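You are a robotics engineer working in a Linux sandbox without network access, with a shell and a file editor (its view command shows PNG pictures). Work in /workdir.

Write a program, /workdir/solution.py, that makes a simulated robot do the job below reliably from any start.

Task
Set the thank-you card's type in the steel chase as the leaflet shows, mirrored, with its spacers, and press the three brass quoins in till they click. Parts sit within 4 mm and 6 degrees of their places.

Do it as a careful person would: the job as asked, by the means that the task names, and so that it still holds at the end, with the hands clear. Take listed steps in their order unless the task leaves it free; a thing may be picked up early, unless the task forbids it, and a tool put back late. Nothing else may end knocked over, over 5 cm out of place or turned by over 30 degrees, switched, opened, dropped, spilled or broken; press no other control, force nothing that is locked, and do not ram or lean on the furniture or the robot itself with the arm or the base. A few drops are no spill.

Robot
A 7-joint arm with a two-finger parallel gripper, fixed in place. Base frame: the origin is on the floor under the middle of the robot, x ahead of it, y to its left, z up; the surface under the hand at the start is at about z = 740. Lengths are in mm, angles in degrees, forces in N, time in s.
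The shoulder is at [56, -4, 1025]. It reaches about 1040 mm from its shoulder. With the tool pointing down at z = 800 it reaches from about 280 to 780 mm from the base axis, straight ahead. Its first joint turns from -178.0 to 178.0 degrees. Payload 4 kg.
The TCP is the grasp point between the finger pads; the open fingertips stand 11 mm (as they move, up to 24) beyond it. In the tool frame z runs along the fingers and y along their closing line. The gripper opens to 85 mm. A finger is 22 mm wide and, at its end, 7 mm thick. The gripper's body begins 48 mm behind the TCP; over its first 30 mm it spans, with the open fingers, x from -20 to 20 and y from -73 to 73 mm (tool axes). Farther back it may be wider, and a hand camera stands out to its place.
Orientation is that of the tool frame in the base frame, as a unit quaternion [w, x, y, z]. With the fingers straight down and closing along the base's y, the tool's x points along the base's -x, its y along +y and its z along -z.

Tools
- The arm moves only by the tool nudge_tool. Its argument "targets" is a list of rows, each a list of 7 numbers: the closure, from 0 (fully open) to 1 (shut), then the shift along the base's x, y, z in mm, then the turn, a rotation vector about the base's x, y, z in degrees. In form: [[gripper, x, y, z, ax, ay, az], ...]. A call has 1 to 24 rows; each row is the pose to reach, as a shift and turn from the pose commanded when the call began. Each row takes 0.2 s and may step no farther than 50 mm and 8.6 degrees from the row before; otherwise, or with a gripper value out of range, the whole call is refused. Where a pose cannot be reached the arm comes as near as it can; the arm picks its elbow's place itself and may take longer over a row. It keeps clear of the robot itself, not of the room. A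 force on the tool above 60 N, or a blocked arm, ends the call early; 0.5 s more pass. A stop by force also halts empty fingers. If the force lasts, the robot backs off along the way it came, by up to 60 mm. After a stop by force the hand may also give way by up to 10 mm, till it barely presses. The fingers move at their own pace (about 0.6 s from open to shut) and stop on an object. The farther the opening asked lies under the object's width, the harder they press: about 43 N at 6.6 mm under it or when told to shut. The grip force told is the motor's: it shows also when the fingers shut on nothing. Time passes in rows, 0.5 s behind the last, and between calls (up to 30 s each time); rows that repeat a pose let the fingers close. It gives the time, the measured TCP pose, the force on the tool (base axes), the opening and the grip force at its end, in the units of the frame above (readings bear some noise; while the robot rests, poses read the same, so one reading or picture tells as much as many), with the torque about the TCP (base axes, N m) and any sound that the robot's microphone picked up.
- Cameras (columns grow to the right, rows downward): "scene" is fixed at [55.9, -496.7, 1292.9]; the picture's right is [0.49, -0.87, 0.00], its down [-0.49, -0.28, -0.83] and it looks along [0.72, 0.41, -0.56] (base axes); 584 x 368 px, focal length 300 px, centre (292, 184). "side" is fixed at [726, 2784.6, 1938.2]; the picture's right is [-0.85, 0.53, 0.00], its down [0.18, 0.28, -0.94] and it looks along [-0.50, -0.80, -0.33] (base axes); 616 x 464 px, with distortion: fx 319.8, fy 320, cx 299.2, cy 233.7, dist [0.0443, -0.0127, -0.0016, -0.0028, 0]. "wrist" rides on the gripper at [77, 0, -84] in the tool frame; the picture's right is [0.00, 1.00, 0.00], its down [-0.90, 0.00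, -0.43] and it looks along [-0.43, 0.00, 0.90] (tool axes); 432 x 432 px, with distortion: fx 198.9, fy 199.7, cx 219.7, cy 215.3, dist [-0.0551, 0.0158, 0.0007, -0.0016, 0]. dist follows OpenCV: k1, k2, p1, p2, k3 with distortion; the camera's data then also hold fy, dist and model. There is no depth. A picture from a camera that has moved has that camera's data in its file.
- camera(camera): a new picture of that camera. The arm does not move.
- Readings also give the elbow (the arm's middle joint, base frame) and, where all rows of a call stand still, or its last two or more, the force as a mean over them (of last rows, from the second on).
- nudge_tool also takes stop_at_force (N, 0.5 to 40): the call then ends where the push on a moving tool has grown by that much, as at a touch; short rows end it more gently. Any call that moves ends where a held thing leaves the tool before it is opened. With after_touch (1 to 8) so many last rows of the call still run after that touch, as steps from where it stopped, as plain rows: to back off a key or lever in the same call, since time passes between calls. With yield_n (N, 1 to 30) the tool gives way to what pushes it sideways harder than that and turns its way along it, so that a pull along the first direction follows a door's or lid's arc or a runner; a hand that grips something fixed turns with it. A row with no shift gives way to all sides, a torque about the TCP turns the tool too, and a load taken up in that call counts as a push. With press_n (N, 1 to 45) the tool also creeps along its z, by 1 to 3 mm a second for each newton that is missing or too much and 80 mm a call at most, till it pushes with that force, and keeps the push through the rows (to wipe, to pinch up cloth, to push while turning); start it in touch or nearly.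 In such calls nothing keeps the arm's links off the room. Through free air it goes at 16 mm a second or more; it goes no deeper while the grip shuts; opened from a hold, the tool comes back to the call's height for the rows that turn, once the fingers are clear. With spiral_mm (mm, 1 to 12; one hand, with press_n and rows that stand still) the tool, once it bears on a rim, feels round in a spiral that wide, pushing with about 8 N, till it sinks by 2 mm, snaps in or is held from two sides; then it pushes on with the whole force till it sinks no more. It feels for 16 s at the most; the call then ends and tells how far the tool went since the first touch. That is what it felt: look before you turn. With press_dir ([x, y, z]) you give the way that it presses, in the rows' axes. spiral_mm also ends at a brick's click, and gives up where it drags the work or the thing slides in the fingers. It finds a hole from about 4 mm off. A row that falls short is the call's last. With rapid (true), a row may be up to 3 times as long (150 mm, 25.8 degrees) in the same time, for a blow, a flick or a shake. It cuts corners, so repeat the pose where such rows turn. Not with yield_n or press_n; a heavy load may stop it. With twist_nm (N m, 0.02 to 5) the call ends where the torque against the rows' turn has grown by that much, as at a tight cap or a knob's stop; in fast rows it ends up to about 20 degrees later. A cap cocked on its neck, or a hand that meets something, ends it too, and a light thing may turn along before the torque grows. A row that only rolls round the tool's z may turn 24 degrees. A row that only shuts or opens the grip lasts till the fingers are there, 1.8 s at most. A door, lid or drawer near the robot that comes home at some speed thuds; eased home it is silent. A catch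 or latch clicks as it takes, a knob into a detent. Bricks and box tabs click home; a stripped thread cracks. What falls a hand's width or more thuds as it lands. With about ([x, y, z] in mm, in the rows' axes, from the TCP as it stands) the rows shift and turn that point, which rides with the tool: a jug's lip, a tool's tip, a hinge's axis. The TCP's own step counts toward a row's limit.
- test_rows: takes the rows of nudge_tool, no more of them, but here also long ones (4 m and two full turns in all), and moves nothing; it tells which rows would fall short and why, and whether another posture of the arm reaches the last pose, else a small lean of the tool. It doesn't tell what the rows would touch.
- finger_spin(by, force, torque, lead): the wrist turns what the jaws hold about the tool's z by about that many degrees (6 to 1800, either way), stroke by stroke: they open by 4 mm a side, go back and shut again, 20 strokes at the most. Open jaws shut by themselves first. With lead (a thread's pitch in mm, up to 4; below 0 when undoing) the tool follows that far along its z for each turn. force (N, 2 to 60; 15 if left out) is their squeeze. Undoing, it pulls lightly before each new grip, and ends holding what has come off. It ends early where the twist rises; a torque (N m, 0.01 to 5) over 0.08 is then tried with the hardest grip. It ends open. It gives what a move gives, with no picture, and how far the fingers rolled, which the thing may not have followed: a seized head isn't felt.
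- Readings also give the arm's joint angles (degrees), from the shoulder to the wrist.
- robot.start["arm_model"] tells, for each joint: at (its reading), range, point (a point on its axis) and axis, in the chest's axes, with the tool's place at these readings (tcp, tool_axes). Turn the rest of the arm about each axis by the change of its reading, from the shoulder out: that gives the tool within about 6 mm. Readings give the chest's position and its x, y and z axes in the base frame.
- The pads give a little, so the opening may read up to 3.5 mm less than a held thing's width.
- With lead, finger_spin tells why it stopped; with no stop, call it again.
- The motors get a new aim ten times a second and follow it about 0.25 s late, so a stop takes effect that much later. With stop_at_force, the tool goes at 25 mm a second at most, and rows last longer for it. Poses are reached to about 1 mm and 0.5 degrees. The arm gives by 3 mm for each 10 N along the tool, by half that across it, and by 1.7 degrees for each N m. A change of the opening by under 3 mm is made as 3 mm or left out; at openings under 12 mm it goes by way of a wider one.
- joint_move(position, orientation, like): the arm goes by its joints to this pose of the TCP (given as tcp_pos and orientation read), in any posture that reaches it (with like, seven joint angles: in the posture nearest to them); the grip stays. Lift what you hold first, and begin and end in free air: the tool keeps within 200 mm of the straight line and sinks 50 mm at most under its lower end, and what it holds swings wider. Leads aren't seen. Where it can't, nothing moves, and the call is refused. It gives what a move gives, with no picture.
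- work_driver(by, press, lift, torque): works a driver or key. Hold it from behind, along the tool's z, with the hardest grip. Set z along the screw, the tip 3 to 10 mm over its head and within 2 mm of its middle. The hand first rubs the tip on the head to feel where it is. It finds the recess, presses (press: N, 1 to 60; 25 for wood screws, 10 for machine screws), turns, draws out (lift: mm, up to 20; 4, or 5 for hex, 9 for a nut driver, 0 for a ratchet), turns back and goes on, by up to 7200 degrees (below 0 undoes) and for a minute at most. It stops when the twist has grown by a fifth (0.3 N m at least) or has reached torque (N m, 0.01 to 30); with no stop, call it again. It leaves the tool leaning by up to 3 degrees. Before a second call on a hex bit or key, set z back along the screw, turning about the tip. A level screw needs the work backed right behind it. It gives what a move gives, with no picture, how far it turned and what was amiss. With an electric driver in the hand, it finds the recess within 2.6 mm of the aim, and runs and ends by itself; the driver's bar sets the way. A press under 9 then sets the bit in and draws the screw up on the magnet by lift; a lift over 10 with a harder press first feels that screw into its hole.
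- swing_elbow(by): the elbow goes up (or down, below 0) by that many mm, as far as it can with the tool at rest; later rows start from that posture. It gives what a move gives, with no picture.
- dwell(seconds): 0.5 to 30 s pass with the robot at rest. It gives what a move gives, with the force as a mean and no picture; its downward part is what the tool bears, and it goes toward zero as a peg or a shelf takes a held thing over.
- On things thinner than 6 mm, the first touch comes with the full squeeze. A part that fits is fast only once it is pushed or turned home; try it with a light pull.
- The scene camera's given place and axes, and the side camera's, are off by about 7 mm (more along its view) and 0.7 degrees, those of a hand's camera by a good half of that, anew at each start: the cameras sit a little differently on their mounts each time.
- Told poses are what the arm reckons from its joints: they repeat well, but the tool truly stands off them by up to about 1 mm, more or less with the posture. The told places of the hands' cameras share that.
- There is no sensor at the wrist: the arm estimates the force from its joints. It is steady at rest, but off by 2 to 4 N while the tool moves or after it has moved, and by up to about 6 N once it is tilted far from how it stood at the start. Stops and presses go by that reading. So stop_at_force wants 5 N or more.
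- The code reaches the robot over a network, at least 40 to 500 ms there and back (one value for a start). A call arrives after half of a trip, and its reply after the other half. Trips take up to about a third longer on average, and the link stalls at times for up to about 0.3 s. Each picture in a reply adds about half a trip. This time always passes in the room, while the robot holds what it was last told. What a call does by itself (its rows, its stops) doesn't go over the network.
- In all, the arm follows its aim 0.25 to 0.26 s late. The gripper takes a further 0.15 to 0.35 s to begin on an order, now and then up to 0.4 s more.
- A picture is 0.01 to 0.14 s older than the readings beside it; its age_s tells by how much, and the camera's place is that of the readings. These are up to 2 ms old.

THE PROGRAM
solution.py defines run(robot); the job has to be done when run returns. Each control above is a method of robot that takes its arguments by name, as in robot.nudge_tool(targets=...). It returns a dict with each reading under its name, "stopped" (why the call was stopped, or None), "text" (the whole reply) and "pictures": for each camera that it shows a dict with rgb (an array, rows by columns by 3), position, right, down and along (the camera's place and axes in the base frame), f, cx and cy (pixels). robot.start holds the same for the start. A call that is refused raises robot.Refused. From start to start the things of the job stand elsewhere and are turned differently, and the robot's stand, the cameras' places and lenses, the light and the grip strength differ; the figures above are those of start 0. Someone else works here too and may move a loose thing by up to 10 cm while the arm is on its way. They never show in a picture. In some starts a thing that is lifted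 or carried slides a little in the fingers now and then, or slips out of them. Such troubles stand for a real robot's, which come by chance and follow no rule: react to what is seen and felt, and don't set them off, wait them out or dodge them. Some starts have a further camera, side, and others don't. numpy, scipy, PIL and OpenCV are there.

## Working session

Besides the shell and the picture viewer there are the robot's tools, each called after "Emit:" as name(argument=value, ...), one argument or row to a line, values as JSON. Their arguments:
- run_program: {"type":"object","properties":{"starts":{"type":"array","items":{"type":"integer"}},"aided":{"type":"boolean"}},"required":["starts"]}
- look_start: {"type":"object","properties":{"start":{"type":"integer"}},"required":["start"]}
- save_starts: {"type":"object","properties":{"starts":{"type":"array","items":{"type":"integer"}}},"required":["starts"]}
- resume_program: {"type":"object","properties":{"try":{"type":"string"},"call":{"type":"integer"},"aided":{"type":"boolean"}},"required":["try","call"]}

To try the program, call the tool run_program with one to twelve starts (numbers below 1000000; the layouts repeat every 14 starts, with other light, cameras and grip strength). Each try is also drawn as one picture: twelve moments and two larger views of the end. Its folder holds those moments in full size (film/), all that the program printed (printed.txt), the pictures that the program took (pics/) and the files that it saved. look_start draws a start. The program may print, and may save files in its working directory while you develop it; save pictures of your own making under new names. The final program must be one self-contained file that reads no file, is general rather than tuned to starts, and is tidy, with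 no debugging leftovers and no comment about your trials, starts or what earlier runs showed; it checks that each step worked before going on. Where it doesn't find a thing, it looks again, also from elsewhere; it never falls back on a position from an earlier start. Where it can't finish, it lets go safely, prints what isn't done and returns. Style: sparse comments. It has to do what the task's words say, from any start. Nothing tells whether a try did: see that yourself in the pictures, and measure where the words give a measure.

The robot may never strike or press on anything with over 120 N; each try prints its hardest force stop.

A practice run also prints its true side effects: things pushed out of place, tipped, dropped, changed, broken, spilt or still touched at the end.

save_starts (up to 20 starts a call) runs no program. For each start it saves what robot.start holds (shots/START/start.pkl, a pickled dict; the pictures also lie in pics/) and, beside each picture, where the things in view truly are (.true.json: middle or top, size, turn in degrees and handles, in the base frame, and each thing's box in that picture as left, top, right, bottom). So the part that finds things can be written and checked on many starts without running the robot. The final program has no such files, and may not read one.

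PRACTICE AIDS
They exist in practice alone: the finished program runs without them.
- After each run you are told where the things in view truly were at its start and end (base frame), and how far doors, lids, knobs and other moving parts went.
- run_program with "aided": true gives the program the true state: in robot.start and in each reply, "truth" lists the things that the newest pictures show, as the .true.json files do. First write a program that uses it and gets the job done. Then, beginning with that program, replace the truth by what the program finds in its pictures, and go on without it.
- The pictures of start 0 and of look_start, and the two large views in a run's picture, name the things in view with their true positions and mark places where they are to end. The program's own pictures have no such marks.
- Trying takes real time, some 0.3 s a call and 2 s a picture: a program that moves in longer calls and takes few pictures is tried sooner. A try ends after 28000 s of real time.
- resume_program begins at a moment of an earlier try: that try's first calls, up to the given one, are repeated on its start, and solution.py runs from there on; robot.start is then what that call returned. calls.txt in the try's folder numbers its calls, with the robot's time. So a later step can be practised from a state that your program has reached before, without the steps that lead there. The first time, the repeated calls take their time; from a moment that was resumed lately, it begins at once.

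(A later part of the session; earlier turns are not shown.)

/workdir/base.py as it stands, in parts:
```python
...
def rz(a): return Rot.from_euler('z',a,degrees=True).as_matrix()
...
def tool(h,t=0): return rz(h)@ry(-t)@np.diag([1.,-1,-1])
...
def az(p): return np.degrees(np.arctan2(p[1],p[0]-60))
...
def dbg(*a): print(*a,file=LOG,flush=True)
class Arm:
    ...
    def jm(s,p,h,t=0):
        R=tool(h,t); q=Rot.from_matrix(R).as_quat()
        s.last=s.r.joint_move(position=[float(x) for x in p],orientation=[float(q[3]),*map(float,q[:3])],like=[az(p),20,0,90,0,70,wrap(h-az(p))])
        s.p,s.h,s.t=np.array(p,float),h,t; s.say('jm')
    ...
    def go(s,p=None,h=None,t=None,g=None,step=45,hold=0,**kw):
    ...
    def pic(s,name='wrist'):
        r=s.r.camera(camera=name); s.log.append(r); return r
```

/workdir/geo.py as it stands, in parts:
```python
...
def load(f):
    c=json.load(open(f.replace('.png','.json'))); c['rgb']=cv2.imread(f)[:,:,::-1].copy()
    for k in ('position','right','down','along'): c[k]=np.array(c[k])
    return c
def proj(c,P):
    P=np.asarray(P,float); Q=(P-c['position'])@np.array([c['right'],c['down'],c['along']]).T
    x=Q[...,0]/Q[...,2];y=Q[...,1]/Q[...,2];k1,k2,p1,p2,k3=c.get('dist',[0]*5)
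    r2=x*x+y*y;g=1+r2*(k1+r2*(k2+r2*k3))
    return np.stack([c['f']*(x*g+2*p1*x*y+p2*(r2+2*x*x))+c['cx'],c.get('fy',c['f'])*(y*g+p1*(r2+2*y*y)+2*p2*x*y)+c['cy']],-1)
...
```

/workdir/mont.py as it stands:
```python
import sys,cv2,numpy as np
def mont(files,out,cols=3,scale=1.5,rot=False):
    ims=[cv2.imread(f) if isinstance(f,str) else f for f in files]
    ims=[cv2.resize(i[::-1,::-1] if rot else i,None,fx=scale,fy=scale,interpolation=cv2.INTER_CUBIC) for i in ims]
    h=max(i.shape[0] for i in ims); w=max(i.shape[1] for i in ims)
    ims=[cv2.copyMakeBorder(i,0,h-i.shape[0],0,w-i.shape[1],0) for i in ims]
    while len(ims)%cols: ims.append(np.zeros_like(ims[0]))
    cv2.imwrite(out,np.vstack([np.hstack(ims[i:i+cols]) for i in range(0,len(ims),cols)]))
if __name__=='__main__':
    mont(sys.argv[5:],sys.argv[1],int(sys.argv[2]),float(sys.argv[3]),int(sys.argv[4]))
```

```bash
cd /workdir; cat > t5.py <<'E'
from geo import *
from mont import mont
import pickle
L=pickle.load(open('runs/005_start0/log.pkl','rb'))
P=[list(r['pictures'].values())[0] for r in L]
print(L[0].keys(),P[0].keys())
B=lambda i:P[i]['rgb'][:,:,::-1].copy()
mont([B(i) for i in (0,1,5,9,10,11)],'v/a.png',3,1.35)
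s=B(8);uv=proj(P[8],L[8]['tcp_pos']).astype(int);print(uv)
mont([s[uv[1]-50:uv[1]+20,uv[0]-40:uv[0]+40]],'v/b.png',1,8)
E
python3 t5.py
```

```text
dict_keys(['stopped', 'text', 'taken', 'pictures']) dict_keys(['position', 'right', 'down', 'along', 'f', 'cx', 'cy', 'fy', 'dist', 'model', 'age_s', 'rgb'])Traceback (most recent call last):
  File "/workdir/t5.py", line 9, in <module>
    s=B(8);uv=proj(P[8],L[8]['tcp_pos']).astype(int);print(uv)
                        ~~~~^^^^^^^^^^^
KeyError: 'tcp_pos'
```

View /workdir/v/a.png

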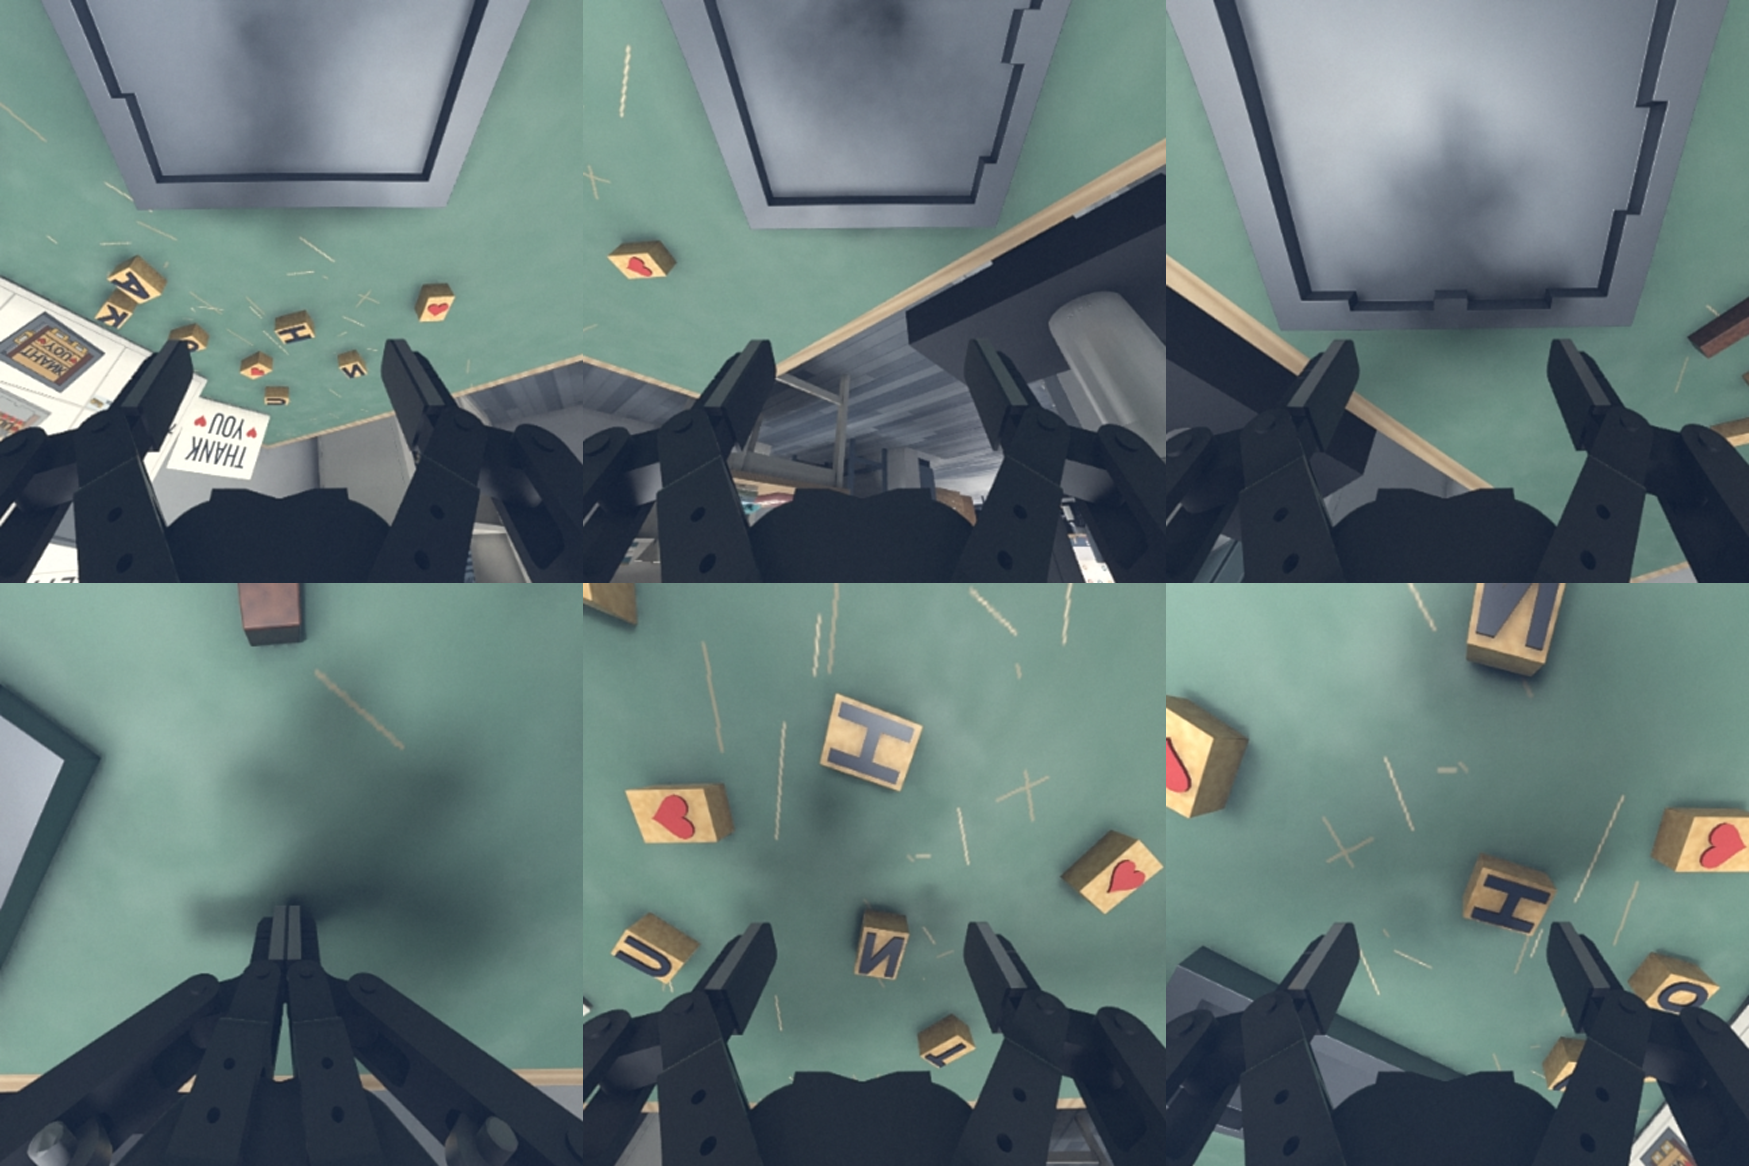

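View /workdir/v/b.png

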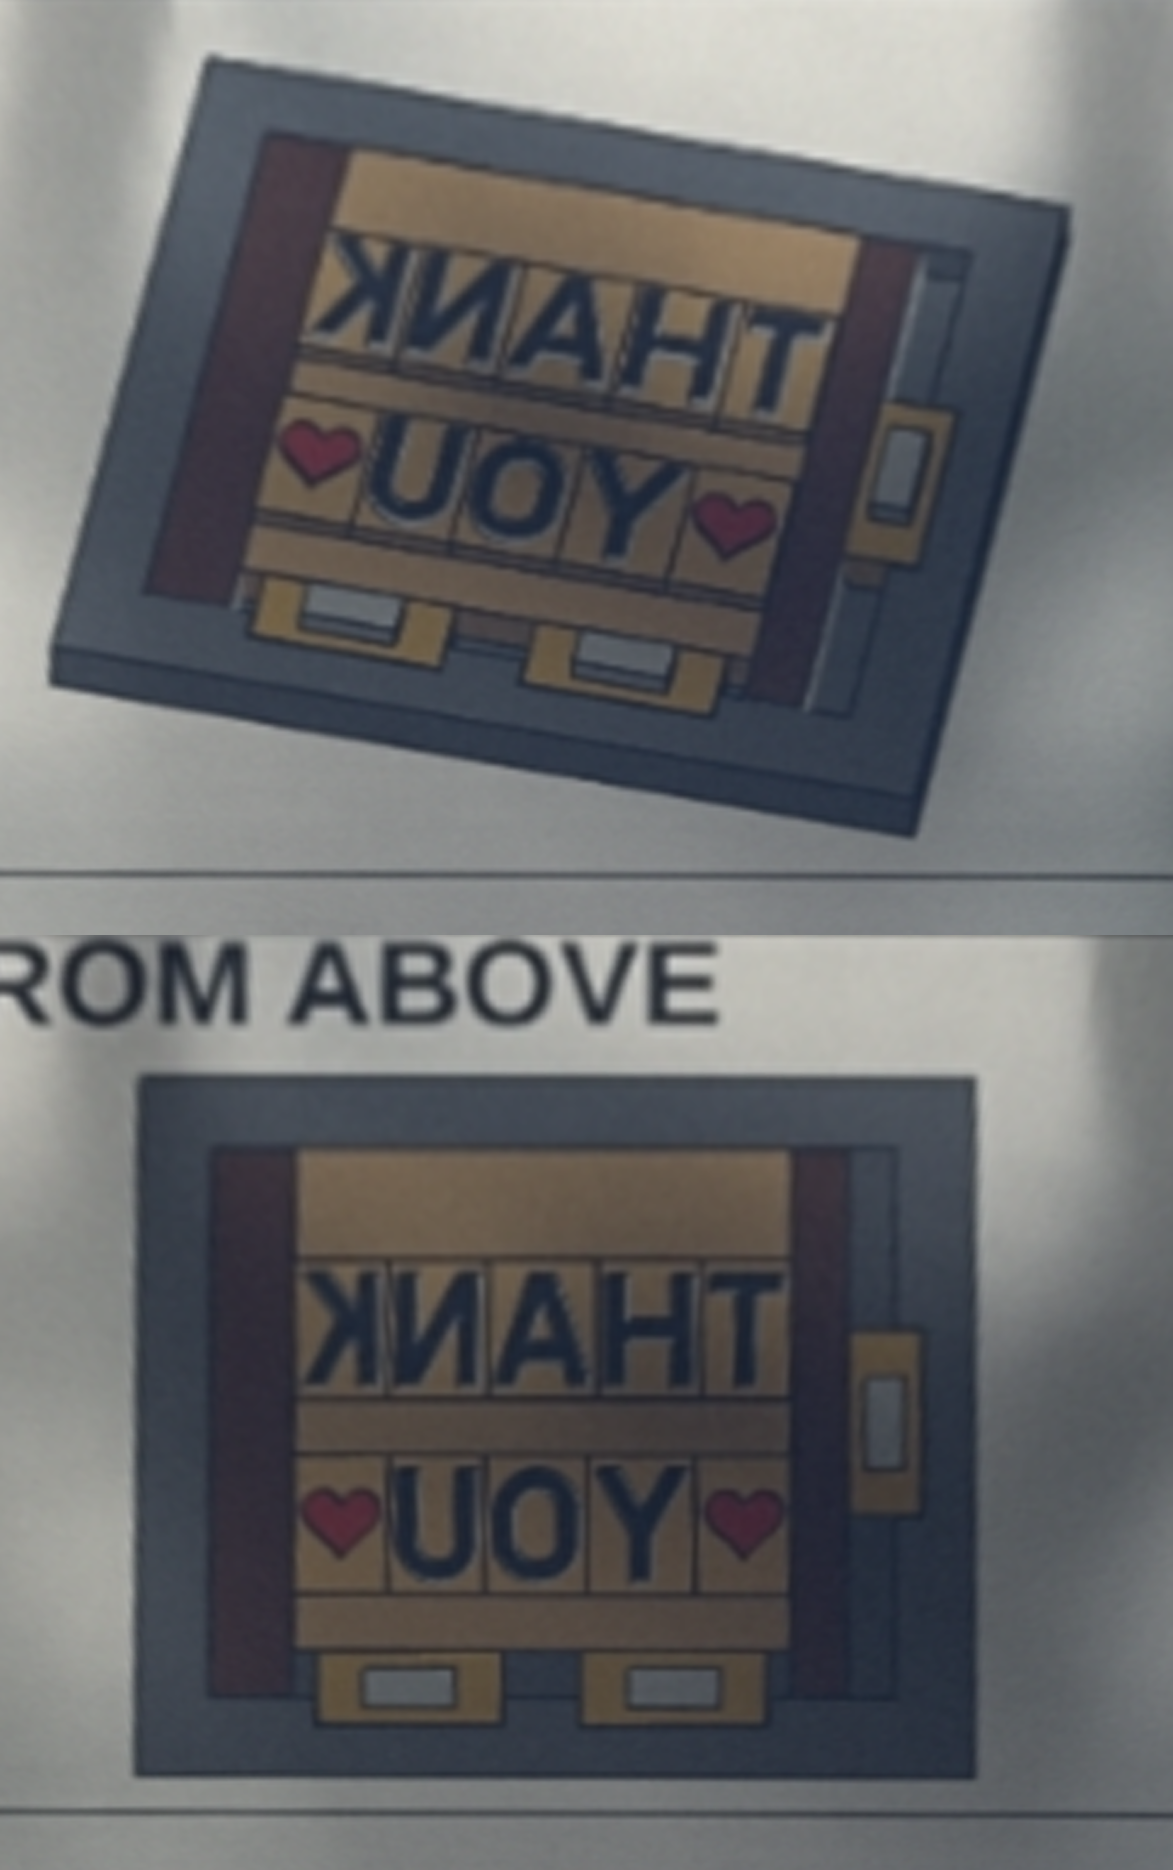

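```bash
cd /workdir; cat base.py > solution.py; cat >> solution.py <<'E'
def run(robot):
    a=Arm(robot)
    a.jm([450,35,1000],0)
    c=np.array([446,35,0])
    def view(P,d,h,t=0):
        a.go(np.array(P)+[0,0,d]-tool(h,t)@np.array([77,0,-84]),h,t); a.pic()
    for h in (-131,-41,49,139): view([446,35,759],210,h,15)
    a.go([446,35,830],-41,0,g=1)
    ex=rz(-41)[:,0];ey=rz(-41)[:,1]
    for d in (2,4,6,8,10,13):
        z=759+23.7-d
        a.go(c+[0,0,z]+ey*68)
        a.go(c+[0,0,z]+ey*79,step=2,hold=2)
        dbg('DEPTH',d,(a.last['tcp_pos']-c)@ey,a.last['tcp_pos'][2])
        a.go(c+[0,0,z]+ey*68)
    for name,e,o,h,r in (('bottom',-ey,ex*80,-41,83),('right',ex,ey*60,49,104),('left',-ex,ey*60,49,104)):
        z=759+23.7-3
        a.go(c+[0,0,800]+o+e*(r-15),h)
        a.go(c+[0,0,z]+o+e*(r-15))
        a.go(c+[0,0,z]+o+e*(r-4),step=2,hold=2)
        dbg('WALL',name,(a.last['tcp_pos']-c)@e,a.last['tcp_pos'][2])
        a.go(c+[0,0,z]+o+e*(r-15)); a.go(a.p+[0,0,20])
    a.go([500,-200,850],0,0,g=0)
    q=np.array([692,-455,755.])
    for h,t,d in ((-35,25,170),(-35,25,140)): view(q,d,h,t)
    a.go([680,-445,800],-35,25);a.pic()
    a.go([640,-420,790],-100,0);a.pic()
    a.go([640,-420,790],60,0);a.pic()
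    pickle.dump(a.log,open('log.pkl','wb'))
E
```

```text
(no output)
```

Emit:
run_program(
  starts=[0],
  aided=true,
)

```text
start 0: the program ran to its end; ended at 101 s after 55 calls; force stops 0; side effects: none; picture: runs/006_start0/film.png
truly, at the start (base frame, mm): steel chase middle [446.0, 35.0, 749.0], turned -41.0 degrees; wide dark spacer middle [750.0, -139.0, 747.0], turned 110.0 degrees; narrow dark spacer middle [592.0, -192.0, 747.0], turned 4.0 degrees; wide pale spacer middle [547.0, -511.0, 747.0], turned -32.0 degrees; letter t type middle [560.0, 488.0, 752.0], turned -46.0 degrees; letter h type middle [625.0, 246.0, 752.0], turned -108.0 degrees; letter a type middle [696.0, 74.0, 752.0], turned -14.0 degrees; letter n type middle [620.0, 375.0, 752.0], turned -11.0 degrees; letter k type middle [762.0, 79.0, 752.0], turned 93.0 degrees; narrow pale spacer middle [608.0, -272.0, 747.0], turned 4.0 degrees; heart ornament middle [472.0, 318.0, 752.0], turned 144.0 degrees; letter y type middle [659.0, -96.0, 752.0], turned 155.0 degrees; letter o type middle [750.0, 171.0, 752.0], turned -109.0 degrees; letter u type middle [785.0, 379.0, 752.0], turned -134.0 degrees; heart ornament middle [732.0, 279.0, 752.0], turned 90.0 degrees; narrow pale spacer middle [553.0, -357.0, 747.0], turned -22.0 degrees
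truly, at the end (base frame, mm): steel chase middle [446.0, 35.0, 749.0], turned -41.0 degrees; wide dark spacer middle [750.0, -139.0, 747.0], turned 110.0 degrees; narrow dark spacer middle [592.0, -192.0, 747.0], turned 4.0 degrees; wide pale spacer middle [547.0, -511.0, 747.0], turned -32.0 degrees; letter t type middle [560.0, 488.0, 752.0], turned -46.0 degrees; letter h type middle [625.0, 246.0, 752.0], turned -108.0 degrees; letter a type middle [696.0, 74.0, 752.0], turned -14.0 degrees; letter n type middle [620.0, 375.0, 752.0], turned -11.0 degrees; letter k type middle [762.0, 79.0, 752.0], turned 93.0 degrees; narrow pale spacer middle [608.0, -272.0, 747.0], turned 4.0 degrees; heart ornament middle [472.0, 318.0, 752.0], turned 144.0 degrees; letter y type middle [659.0, -96.0, 752.0], turned 155.0 degrees; letter o type middle [750.0, 171.0, 752.0], turned -109.0 degrees; letter u type middle [785.0, 379.0, 752.0], turned -134.0 degrees; heart ornament middle [732.0, 279.0, 752.0], turned 90.0 degrees; narrow pale spacer middle [553.0, -357.0, 747.0], turned -22.0 degrees
```

```bash
cd /workdir; grep -B1 -E "DEPTH|WALL" runs/006_start0/dev.txt | cut -c1-150; tail -5 runs/006_start0/dev.txt; python3 mont.py v/a.png 3 1.3 0 $(ls runs/006_start0/pics/*wrist.png | sed -n '2,3p;7,10p')
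```

```text
go [497.8  94.6 780.7] -41.0 0 -> [497.9, 94.5, 780.8] F [-0.2, 0.5, 0.1] w 0.0 33.7 None ae 0.18 [-2.9, 42.2, -22.4, 105.0, 24.8, 37.4, -75.0] 33.5
DEPTH 2 78.95468362786224 780.8
--
go [497.8  94.6 778.7] -41.0 0 -> [497.8, 94.6, 778.7] F [-1.6, 0.0, 0.2] w 0.0 33.4 None ae 0.18 [-2.6, 42.4, -22.0, 105.2, 24.7, 37.0, -75.0] 38.1
DEPTH 4 78.9645486829855 778.7
--
go [497.8  94.6 776.7] -41.0 0 -> [497.9, 94.5, 776.9] F [-1.5, -0.1, 0.0] w 0.0 34.1 None ae 0.18 [-2.4, 42.6, -21.7, 105.2, 24.6, 36.8, -74.8] 42.7
DEPTH 6 78.95468362786224 776.9
--
go [497.8  94.6 774.7] -41.0 0 -> [494.6, 90.5, 775.0] F [-5.9, -6.3, 4.5] w 0.0 33.3 None ae 0.49 [-2.3, 42.7, -21.2, 105.5, 24.5, 36.9, -74.7] 47.3
DEPTH 8 73.77085051130251 775.0
--
go [497.8  94.6 772.7] -41.0 0 -> [493.9, 89.9, 772.7] F [-6.2, -6.9, 4.7] w 0.0 33.6 None ae 0.57 [-2.1, 42.8, -20.8, 105.6, 24.4, 36.5, -74.5] 51.9
DEPTH 10 72.85878344287546 772.7
--
go [497.8  94.6 769.7] -41.0 0 -> [493.8, 89.6, 770.0] F [-8.1, -8.2, 4.0] w 0.0 33.7 None ae 0.53 [-2.6, 43.3, -21.5, 105.7, 25.5, 36.3, -75.5] 56.5
DEPTH 13 72.5667646659096 770.0
--
go [454.5 -77.1 779.7] -40.99999999999999 0 -> [457.2, -74.8, 779.8] F [2.8, 4.5, -1.2] w 0.0 34.3 None ae 0.65 [-27.7, 39.1, -23.7, 113.9, 27.8, 32.0
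WALL bottom 75.5192507837667 779.8
--
go [560.8  14.7 779.7] 49.00000000000001 0 -> [558.2, 17.0, 779.8] F [-5.6, 4.4, 2.5] w 0.0 33.6 None ae 0.52 [-24.7, 54.5, -46.2, 93.3, 46.4, 53.7, 1
WALL right 96.48747742282418 779.8
--
go [409.9 145.9 779.7] 48.999999999999986 0 -> [410.3, 145.5, 779.7] F [0.8, -3.0, 1.1] w 0.0 34.1 None ae 0.16 [-7.1, 43.8, -43.3, 117.7, 49.5, 38.8,
WALL left 99.43765471740399 779.7
go [ 663.9 -435.3  816.3] -34.99999999999999 25 -> [664.5, -434.9, 816.5] F [-0.5, -1.0, 1.3] w 84.7 0.1 None ae 0.32 [-47.5, 58.6, -26.0, 65.5, 35.7, 37.5, -21.6] 87.2
go [ 663.9 -435.3  786.3] -34.99999999999999 25 -> [663.9, -435.9, 786.5] F [0.4, -0.1, 1.6] w 84.7 0.1 None ae 0.2 [-47.0, 60.8, -24.3, 66.4, 36.4, 34.1, -22.6] 89.6
go [ 680. -445.  800.] -35.000000000000014 25 -> [680.4, -445.1, 799.9] F [-1.1, -0.1, 1.1] w 84.7 0.0 None ae 0.28 [-46.5, 62.2, -25.7, 60.3, 35.2, 38.7, -19.9] 91.4
go [ 640. -420.  790.] -100.0 0 -> [639.8, -419.6, 789.2] F [-1.4, -1.0, 0.2] w 84.7 0.2 None ae 0.47 [-38.7, 75.0, -15.6, 22.7, 14.9, 83.2, -67.4] 94.6
go [ 640. -420.  790.] 60.000000000000014 0 -> [639.9, -420.7, 791.1] F [-0.3, 0.4, -0.2] w 84.7 0.1 None ae 0.26 [-40.8, 76.5, -31.4, 21.7, 30.4, 84.9, 89.7] 100.0
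```

View /workdir/v/a.png

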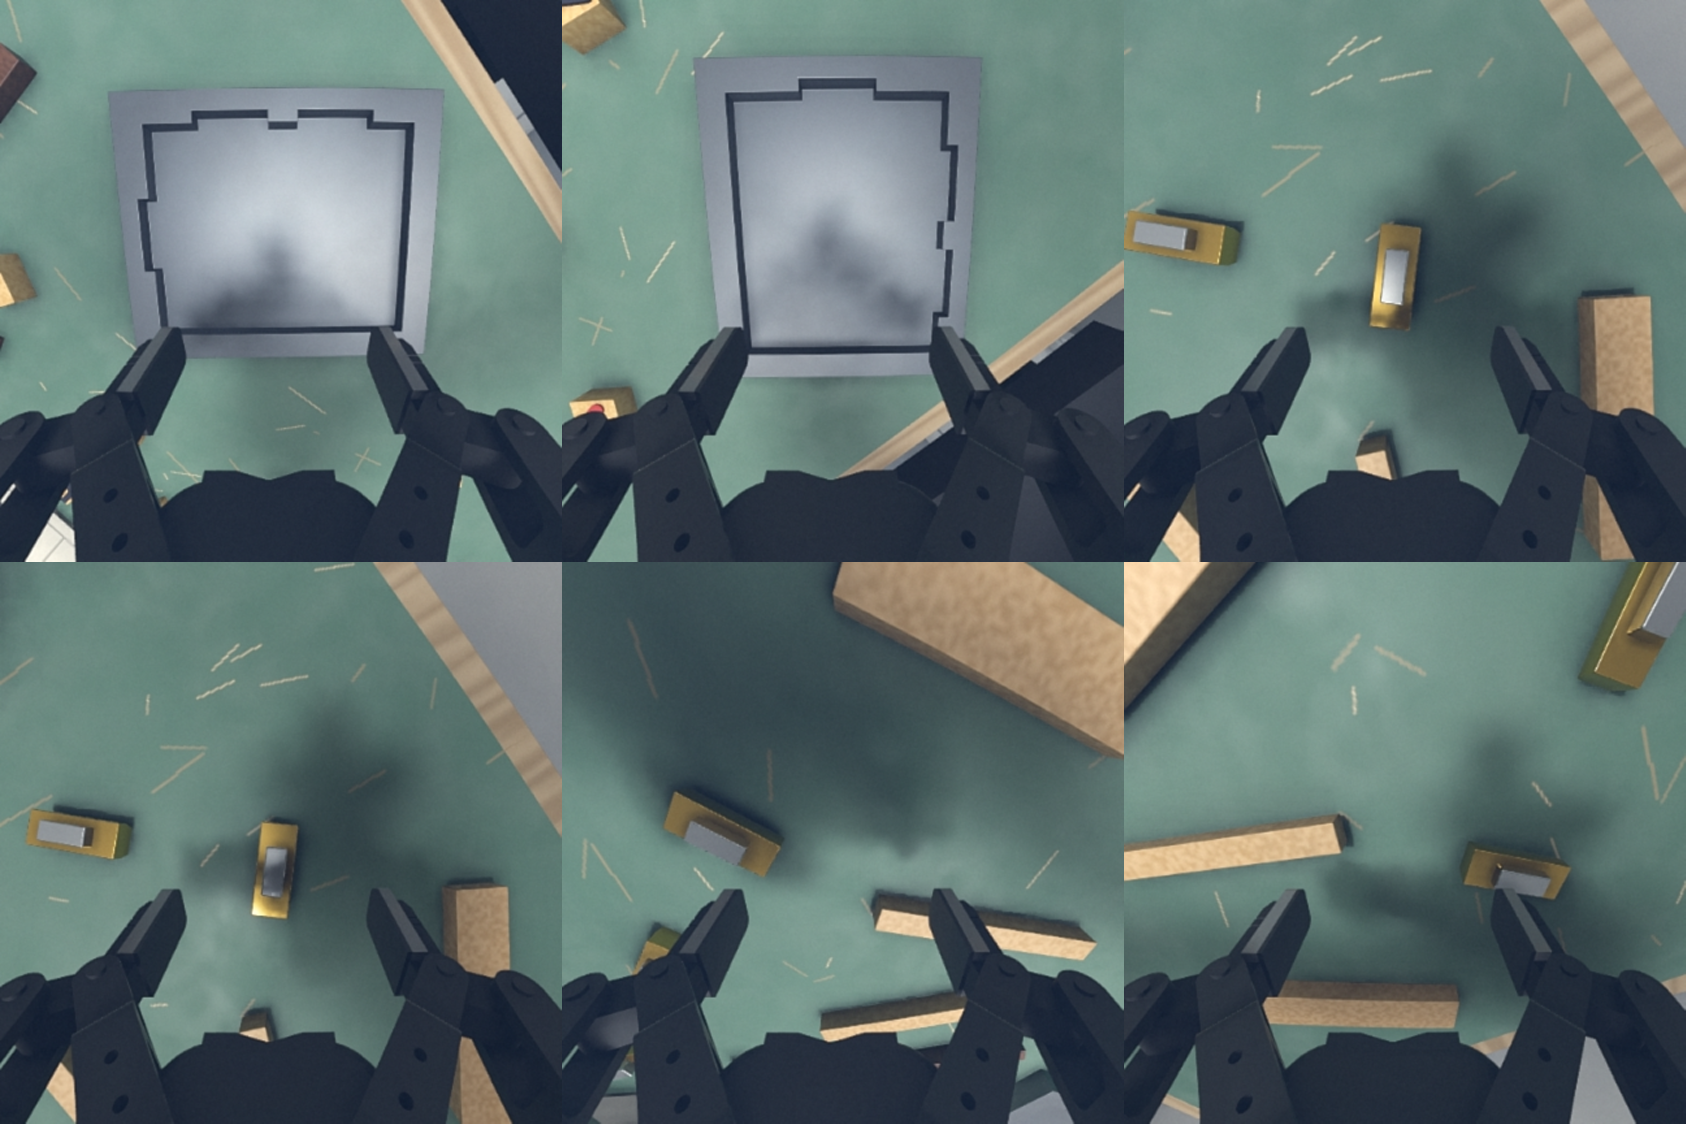

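```bash
cd /workdir; cat base.py > solution.py; cat >> solution.py <<'E'
import json
def run(robot):
    a=Arm(robot)
    T={}
    def note(r):
        for t in r.get('truth',[]): T[(t['name'],tuple(t['centre']))]=t
    note(robot.start)
    a.jm([450,0,1000],0,10)
    def view(P,d,h,t=0):
        a.go(np.array([P[0],P[1],740+d])-tool(h,t)@np.array([77,0,-84]),h,t); note(a.pic())
    pol=lambda r,z:(60+r*np.cos(np.radians(z)),r*np.sin(np.radians(z)))
    for z in (18,55): view(pol(430,z),300,z,10)
    for z in (42,14,-14,-42): view(pol(680,z),300,z,25)
    for z in (-55,-18): view(pol(430,z),300,z,10)
    c=[t for t in T.values() if 'chase' in t['name']][0]
    z=az(c['centre'])
    for h,t,d in ((z-110,10,230),(z-40,0,170),(z+20,20,260),(z+110,5,200)): view(c['centre'],d,h,t)
    near=[t for t in T.values() if ('type' in t['name'] or 'heart' in t['name']) and np.hypot(t['centre'][0]-60,t['centre'][1])<700]
    near.sort(key=lambda t:t['centre'][1])
    for t in near[:7]:
        h=az(t['centre'])+(t['yaw']-az(t['centre'])+90)%180-90
        a.go([t['centre'][0]-35*np.cos(np.radians(h)),t['centre'][1]-35*np.sin(np.radians(h)),810],h,0);note(a.pic())
    json.dump(list(T.values()),open('truth.json','w'))
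E
```

```text
(no output)
```

Emit:
run_program(
  starts=[1,2,3,4,5,6,7],
  aided=true,
)

```text
start 1: the program ran to its end; ended at 58 s after 39 calls; force stops 0; side effects: none; picture: runs/007_start1/film.png
truly, at the start (base frame, mm): steel chase middle [624.0, -101.0, 749.0], turned -90.0 degrees; wide dark spacer middle [582.0, -426.0, 747.0], turned -180.0 degrees; narrow dark spacer middle [580.0, -281.0, 747.0], turned -175.0 degrees; wide pale spacer middle [937.0, -336.0, 747.0], turned -175.0 degrees; letter t type middle [579.0, 225.0, 752.0], turned -48.0 degrees; letter h type middle [467.0, 203.0, 752.0], turned -81.0 degrees; letter a type middle [432.0, 74.0, 752.0], turned -20.0 degrees; letter n type middle [469.0, -83.0, 752.0], turned 165.0 degrees; letter k type middle [643.0, 92.0, 752.0], turned 131.0 degrees; narrow pale spacer middle [504.0, -348.0, 747.0], turned 12.0 degrees; heart ornament middle [560.0, 115.0, 752.0], turned -46.0 degrees; letter y type middle [779.0, 80.0, 752.0], turned 154.0 degrees; letter o type middle [786.0, -35.0, 752.0], turned -127.0 degrees; letter u type middle [644.0, 311.0, 752.0], turned -89.0 degrees; heart ornament middle [448.0, -15.0, 752.0], turned -172.0 degrees; narrow pale spacer middle [687.0, -555.0, 747.0], turned 166.0 degrees
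truly, at the end (base frame, mm): steel chase middle [624.0, -101.0, 749.0], turned -90.0 degrees; wide dark spacer middle [582.0, -426.0, 747.0], turned -180.0 degrees; narrow dark spacer middle [580.0, -281.0, 747.0], turned -175.0 degrees; wide pale spacer middle [937.0, -336.0, 747.0], turned -175.0 degrees; letter t type middle [579.0, 225.0, 752.0], turned -48.0 degrees; letter h type middle [467.0, 203.0, 752.0], turned -81.0 degrees; letter a type middle [432.0, 74.0, 752.0], turned -20.0 degrees; letter n type middle [469.0, -83.0, 752.0], turned 165.0 degrees; letter k type middle [643.0, 92.0, 752.0], turned 131.0 degrees; narrow pale spacer middle [504.0, -348.0, 747.0], turned 12.0 degrees; heart ornament middle [560.0, 115.0, 752.0], turned -46.0 degrees; letter y type middle [779.0, 80.0, 752.0], turned 154.0 degrees; letter o type middle [786.0, -35.0, 752.0], turned -127.0 degrees; letter u type middle [644.0, 311.0, 752.0], turned -89.0 degrees; heart ornament middle [448.0, -15.0, 752.0], turned -172.0 degrees; narrow pale spacer middle [687.0, -555.0, 747.0], turned 166.0 degrees

start 2: the program ran to its end; ended at 67 s after 39 calls; force stops 0; side effects: none; picture: runs/007_start2/film.png
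truly, at the start (base frame, mm): steel chase middle [473.0, -94.0, 749.0], turned -5.0 degrees; wide dark spacer middle [868.0, -348.0, 747.0], turned -94.0 degrees; narrow dark spacer middle [719.0, -168.0, 747.0], turned 22.0 degrees; wide pale spacer middle [450.0, -371.0, 747.0], turned -172.0 degrees; letter t type middle [678.0, 115.0, 752.0], turned 89.0 degrees; letter h type middle [484.0, 381.0, 752.0], turned -137.0 degrees; letter a type middle [776.0, -6.0, 752.0], turned -173.0 degrees; letter n type middle [797.0, 362.0, 752.0], turned 178.0 degrees; letter k type middle [651.0, 348.0, 752.0], turned 105.0 degrees; narrow pale spacer middle [514.0, -267.0, 747.0], turned 15.0 degrees; heart ornament middle [634.0, 468.0, 752.0], turned 144.0 degrees; letter y type middle [552.0, 321.0, 752.0], turned -170.0 degrees; letter o type middle [608.0, 236.0, 752.0], turned -170.0 degrees; letter u type middle [482.0, 237.0, 752.0], turned 23.0 degrees; heart ornament middle [655.0, -68.0, 752.0], turned -130.0 degrees; narrow pale spacer middle [561.0, -473.0, 747.0], turned -18.0 degrees
truly, at the end (base frame, mm): steel chase middle [473.0, -94.0, 749.0], turned -5.0 degrees; wide dark spacer middle [868.0, -348.0, 747.0], turned -94.0 degrees; narrow dark spacer middle [719.0, -168.0, 747.0], turned 22.0 degrees; wide pale spacer middle [450.0, -371.0, 747.0], turned -172.0 degrees; letter t type middle [678.0, 115.0, 752.0], turned 89.0 degrees; letter h type middle [484.0, 381.0, 752.0], turned -137.0 degrees; letter a type middle [776.0, -6.0, 752.0], turned -173.0 degrees; letter n type middle [797.0, 362.0, 752.0], turned 178.0 degrees; letter k type middle [651.0, 348.0, 752.0], turned 105.0 degrees; narrow pale spacer middle [514.0, -267.0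, 747.0], turned 15.0 degrees; heart ornament middle [634.0, 468.0, 752.0], turned 144.0 degrees; letter y type middle [552.0, 321.0, 752.0], turned -170.0 degrees; letter o type middle [608.0, 236.0, 752.0], turned -170.0 degrees; letter u type middle [482.0, 237.0, 752.0], turned 23.0 degrees; heart ornament middle [655.0, -68.0, 752.0], turned -130.0 degrees; narrow pale spacer middle [561.0, -473.0, 747.0], turned -18.0 degrees

start 3: the program ran to its end; ended at 60 s after 39 calls; force stops 0; side effects: none; picture: runs/007_start3/film.png
truly, at the start (base frame, mm): steel chase middle [452.0, -22.0, 749.0], turned -178.0 degrees; wide dark spacer middle [579.0, -302.0, 747.0], turned -11.0 degrees; narrow dark spacer middle [712.0, -150.0, 747.0], turned 3.0 degrees; wide pale spacer middle [771.0, -400.0, 747.0], turned 33.0 degrees; letter t type middle [754.0, 112.0, 752.0], turned 108.0 degrees; letter h type middle [599.0, 272.0, 752.0], turned -109.0 degrees; letter a type middle [801.0, -3.0, 752.0], turned 140.0 degrees; letter n type middle [788.0, 180.0, 752.0], turned -151.0 degrees; letter k type middle [510.0, 161.0, 752.0], turned -83.0 degrees; narrow pale spacer middle [607.0, -216.0, 747.0], turned 9.0 degrees; heart ornament middle [582.0, 156.0, 752.0], turned -58.0 degrees; letter y type middle [585.0, 437.0, 752.0], turned 122.0 degrees; letter o type middle [443.0, 374.0, 752.0], turned 93.0 degrees; letter u type middle [440.0, 472.0, 752.0], turned 68.0 degrees; heart ornament middle [414.0, 273.0, 752.0], turned -152.0 degrees; narrow pale spacer middle [590.0, -400.0, 747.0], turned 8.0 degrees
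truly, at the end (base frame, mm): steel chase middle [452.0, -22.0, 749.0], turned -178.0 degrees; wide dark spacer middle [579.0, -302.0, 747.0], turned -11.0 degrees; wide pale spacer middle [771.0, -400.0, 747.0], turned 33.0 degrees; letter h type middle [599.0, 272.0, 752.0], turned -109.0 degrees; letter a type middle [801.0, -3.0, 752.0], turned 140.0 degrees; letter n type middle [788.0, 180.0, 752.0], turned -151.0 degrees; letter k type middle [510.0, 161.0, 752.0], turned -83.0 degrees; narrow pale spacer middle [607.0, -216.0, 747.0], turned 9.0 degrees; letter y type middle [585.0, 437.0, 752.0], turned 122.0 degrees; letter o type middle [443.0, 374.0, 752.0], turned 93.0 degrees; letter u type middle [440.0, 472.0, 752.0], turned 68.0 degrees; heart ornament middle [414.0, 273.0, 752.0], turned -152.0 degrees; narrow pale spacer middle [590.0, -400.0, 747.0], turned 8.0 degrees; brass quoin middle [864.0, -246.0, 751.0], turned -53.0 degrees

start 4: the program ran to its end; ended at 67 s after 39 calls; force stops 0; side effects: none; picture: runs/007_start4/film.png
truly, at the start (base frame, mm): steel chase middle [624.0, -151.0, 749.0], turned -90.0 degrees; wide dark spacer middle [598.0, -441.0, 747.0], turned 3.0 degrees; narrow dark spacer middle [647.0, -308.0, 747.0], turned 3.0 degrees; wide pale spacer middle [519.0, -682.0, 747.0], turned 29.0 degrees; letter t type middle [634.0, 210.0, 752.0], turned 178.0 degrees; letter h type middle [373.0, 109.0, 752.0], turned 40.0 degrees; letter a type middle [654.0, 304.0, 752.0], turned 90.0 degrees; letter n type middle [780.0, 101.0, 752.0], turned 27.0 degrees; letter k type middle [593.0, 92.0, 752.0], turned -1.0 degrees; narrow pale spacer middle [598.0, -374.0, 747.0], turned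 -10.0 degrees; heart ornament middle [443.0, 39.0, 752.0], turned 18.0 degrees; letter y type middle [444.0, -71.0, 752.0], turned 171.0 degrees; letter o type middle [694.0, 88.0, 752.0], turned 84.0 degrees; letter u type middle [474.0, 122.0, 752.0], turned -83.0 degrees; heart ornament middle [573.0, 210.0, 752.0], turned 149.0 degrees; narrow pale spacer middle [395.0, -314.0, 747.0], turned -114.0 degrees
truly, at the end (base frame, mm): steel chase middle [624.0, -151.0, 749.0], turned -90.0 degrees; wide dark spacer middle [598.0, -441.0, 747.0], turned 3.0 degrees; narrow dark spacer middle [647.0, -308.0, 747.0], turned 3.0 degrees; wide pale spacer middle [519.0, -682.0, 747.0], turned 29.0 degrees; letter t type middle [634.0, 210.0, 752.0], turned 178.0 degrees; letter h type middle [373.0, 109.0, 752.0], turned 40.0 degrees; letter a type middle [654.0, 304.0, 752.0], turned 90.0 degrees; letter k type middle [593.0, 92.0, 752.0], turned -1.0 degrees; narrow pale spacer middle [598.0, -374.0, 747.0], turned -10.0 degrees; heart ornament middle [443.0, 39.0, 752.0], turned 18.0 degrees; letter y type middle [444.0, -71.0, 752.0], turned 171.0 degrees; letter o type middle [694.0, 88.0, 752.0], turned 84.0 degrees; letter u type middle [474.0, 122.0, 752.0], turned -83.0 degrees; heart ornament middle [573.0, 210.0, 752.0], turned 149.0 degrees; narrow pale spacer middle [395.0, -314.0, 747.0], turned -114.0 degrees; brass quoin middle [783.0, -309.0, 751.0], turned 0.0 degrees

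start 5: the program ran to its end; ended at 56 s after 39 calls; force stops 0; side effects: none; picture: runs/007_start5/film.png
truly, at the start (base frame, mm): steel chase middle [636.0, 14.0, 749.0], turned -84.0 degrees; wide dark spacer middle [618.0, -292.0, 747.0], turned 1.0 degrees; narrow dark spacer middle [695.0, -237.0, 747.0], turned -171.0 degrees; wide pale spacer middle [570.0, -485.0, 747.0], turned -165.0 degrees; letter t type middle [721.0, 204.0, 752.0], turned 44.0 degrees; letter h type middle [621.0, 419.0, 752.0], turned 137.0 degrees; letter a type middle [582.0, 303.0, 752.0], turned 23.0 degrees; letter n type middle [448.0, 28.0, 752.0], turned -33.0 degrees; letter k type middle [725.0, 270.0, 752.0], turned -142.0 degrees; narrow pale spacer middle [385.0, -28.0, 747.0], turned -82.0 degrees; heart ornament middle [372.0, 205.0, 752.0], turned 13.0 degrees; letter y type middle [684.0, 349.0, 752.0], turned -8.0 degrees; letter o type middle [627.0, 208.0, 752.0], turned -176.0 degrees; letter u type middle [440.0, 93.0, 752.0], turned 87.0 degrees; heart ornament middle [357.0, 369.0, 752.0], turned -101.0 degrees; narrow pale spacer middle [493.0, -362.0, 747.0], turned -24.0 degrees
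truly, at the end (base frame, mm): steel chase middle [636.0, 14.0, 749.0], turned -84.0 degrees; wide dark spacer middle [618.0, -292.0, 747.0], turned 1.0 degrees; narrow dark spacer middle [695.0, -237.0, 747.0], turned -171.0 degrees; wide pale spacer middle [570.0, -485.0, 747.0], turned -165.0 degrees; letter t type middle [721.0, 204.0, 752.0], turned 44.0 degrees; letter h type middle [621.0, 419.0, 752.0], turned 137.0 degrees; letter a type middle [582.0, 303.0, 752.0], turned 23.0 degrees; letter n type middle [448.0, 28.0, 752.0], turned -33.0 degrees; letter k type middle [725.0, 270.0, 752.0], turned -142.0 degrees; narrow pale spacer middle [385.0, -28.0, 747.0], turned -82.0 degrees; heart ornament middle [372.0, 205.0, 752.0], turned 13.0 degrees; letter y type middle [684.0, 349.0, 752.0], turned -8.0 degrees; letter o type middle [627.0, 208.0, 752.0], turned -176.0 degrees; letter u type middle [440.0, 93.0, 752.0], turned 87.0 degrees; heart ornament middle [357.0, 369.0, 752.0], turned -101.0 degrees; narrow pale spacer middle [493.0, -362.0, 747.0], turned -24.0 degrees

start 6: the program ran to its end; ended at 58 s after 39 calls; force stops 0; side effects: none; picture: runs/007_start6/film.png
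truly, at the start (base frame, mm): steel chase middle [627.0, -146.0, 749.0], turned -90.0 degrees; wide dark spacer middle [790.0, -485.0, 747.0], turned -175.0 degrees; narrow dark spacer middle [413.0, -326.0, 747.0], turned -20.0 degrees; wide pale spacer middle [757.0, -606.0, 747.0], turned -11.0 degrees; letter t type middle [709.0, 266.0, 752.0], turned -29.0 degrees; letter h type middle [526.0, 155.0, 752.0], turned -147.0 degrees; letter a type middle [665.0, 141.0, 752.0], turned -172.0 degrees; letter n type middle [525.0, 228.0, 752.0], turned -16.0 degrees; letter k type middle [522.0, 63.0, 752.0], turned 10.0 degrees; narrow pale spacer middle [640.0, -349.0, 747.0], turned -164.0 degrees; heart ornament middle [374.0, -61.0, 752.0], turned -61.0 degrees; letter y type middle [678.0, 53.0, 752.0], turned -114.0 degrees; letter o type middle [602.0, 196.0, 752.0], turned -19.0 degrees; letter u type middle [610.0, 352.0, 752.0], turned -172.0 degrees; heart ornament middle [766.0, 19.0, 752.0], turned 171.0 degrees; narrow pale spacer middle [551.0, -543.0, 747.0], turned 5.0 degrees
truly, at the end (base frame, mm): steel chase middle [627.0, -146.0, 749.0], turned -90.0 degrees; wide dark spacer middle [790.0, -485.0, 747.0], turned -175.0 degrees; narrow dark spacer middle [413.0, -326.0, 747.0], turned -20.0 degrees; wide pale spacer middle [757.0, -606.0, 747.0], turned -11.0 degrees; letter t type middle [709.0, 266.0, 752.0], turned -29.0 degrees; letter h type middle [526.0, 155.0, 752.0], turned -147.0 degrees; letter n type middle [525.0, 228.0, 752.0], turned -16.0 degrees; letter k type middle [522.0, 63.0, 752.0], turned 10.0 degrees; narrow pale spacer middle [640.0, -349.0, 747.0], turned -164.0 degrees; heart ornament middle [374.0, -61.0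, 752.0], turned -61.0 degrees; letter y type middle [678.0, 53.0, 752.0], turned -114.0 degrees; letter o type middle [602.0, 196.0, 752.0], turned -19.0 degrees; letter u type middle [610.0, 352.0, 752.0], turned -172.0 degrees; narrow pale spacer middle [551.0, -543.0, 747.0], turned 5.0 degrees; brass quoin middle [475.0, -484.0, 751.0], turned -20.0 degrees; brass quoin middle [625.0, -608.0, 751.0], turned 172.0 degrees

start 7: the program ran to its end; ended at 63 s after 39 calls; force stops 0; side effects: none; picture: runs/007_start7/film.png
truly, at the start (base frame, mm): steel chase middle [550.0, -62.0, 749.0], turned -171.0 degrees; wide dark spacer middle [639.0, -346.0, 747.0], turned -4.0 degrees; narrow dark spacer middle [606.0, -252.0, 747.0], turned 0.0 degrees; wide pale spacer middle [656.0, -566.0, 747.0], turned -107.0 degrees; letter t type middle [438.0, 412.0, 752.0], turned -67.0 degrees; letter h type middle [743.0, 392.0, 752.0], turned -12.0 degrees; letter a type middle [576.0, 193.0, 752.0], turned -158.0 degrees; letter n type middle [482.0, 259.0, 752.0], turned -175.0 degrees; letter k type middle [735.0, -144.0, 752.0], turned 148.0 degrees; narrow pale spacer middle [612.0, -292.0, 747.0], turned -1.0 degrees; heart ornament middle [769.0, 146.0, 752.0], turned 0.0 degrees; letter y type middle [781.0, 59.0, 752.0], turned -12.0 degrees; letter o type middle [585.0, 385.0, 752.0], turned 166.0 degrees; letter u type middle [494.0, 129.0, 752.0], turned 34.0 degrees; heart ornament middle [664.0, 157.0, 752.0], turned -54.0 degrees; narrow pale spacer middle [646.0, -412.0, 747.0], turned 17.0 degrees
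truly, at the end (base frame, mm): steel chase middle [550.0, -62.0, 749.0], turned -171.0 degrees; wide dark spacer middle [639.0, -346.0, 747.0], turned -4.0 degrees; narrow dark spacer middle [606.0, -252.0, 747.0], turned 0.0 degrees; wide pale spacer middle [656.0, -566.0, 747.0], turned -107.0 degrees; letter t type middle [438.0, 412.0, 752.0], turned -67.0 degrees; letter h type middle [743.0, 392.0, 752.0], turned -12.0 degrees; letter a type middle [576.0, 193.0, 752.0], turned -158.0 degrees; letter n type middle [482.0, 259.0, 752.0], turned -175.0 degrees; letter k type middle [735.0, -144.0, 752.0], turned 148.0 degrees; narrow pale spacer middle [612.0, -292.0, 747.0], turned -1.0 degrees; heart ornament middle [769.0, 146.0, 752.0], turned 0.0 degrees; letter y type middle [781.0, 59.0, 752.0], turned -12.0 degrees; letter o type middle [585.0, 385.0, 752.0], turned 166.0 degrees; letter u type middle [494.0, 129.0, 752.0], turned 34.0 degrees; heart ornament middle [664.0, 157.0, 752.0], turned -54.0 degrees; narrow pale spacer middle [646.0, -412.0, 747.0], turned 17.0 degrees
```

```bash
cd /workdir; grep -ho '{"name": "brass quoin"[^}]*}' runs/007_start*/truth.json | head -2; cat > t6.py <<'E'
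from geo import *
from mont import mont
import glob
out=[]
for st in range(1,7):
    fs=sorted(glob.glob(f'runs/007_start{st}/pics/*wrist.png'))[1:9]
    best=None
    res=2.5
    u,v=np.meshgrid(np.arange(750,-800,-res),np.arange(1100,220,-res))
    P=np.stack([v,u,np.full_like(u,748)],-1)
    img=np.zeros(u.shape+(3,),np.uint8);W=np.zeros(u.shape)
    for f in fs:
        c=load(f);m=proj(c,P).astype(np.float32)
        d=P-c['position'];w=1/np.linalg.norm(d,axis=-1)
        ok=(m[...,0]>0)&(m[...,0]<431)&(m[...,1]>0)&((m[...,1]<245)|((abs(m[...,0]-218)<60)&(m[...,1]<350)))&(d@c['along']>0.55/w)
        w=w*ok;s=w>W;W[s]=w[s];img[s]=cv2.remap(c['rgb'],m[...,0],m[...,1],cv2.INTER_LINEAR)[s]
    out.append(img[:,:,::-1])
mont(out,'v/a.png',2,1.45)
E
python3 t6.py
```

```text
(no output)
```

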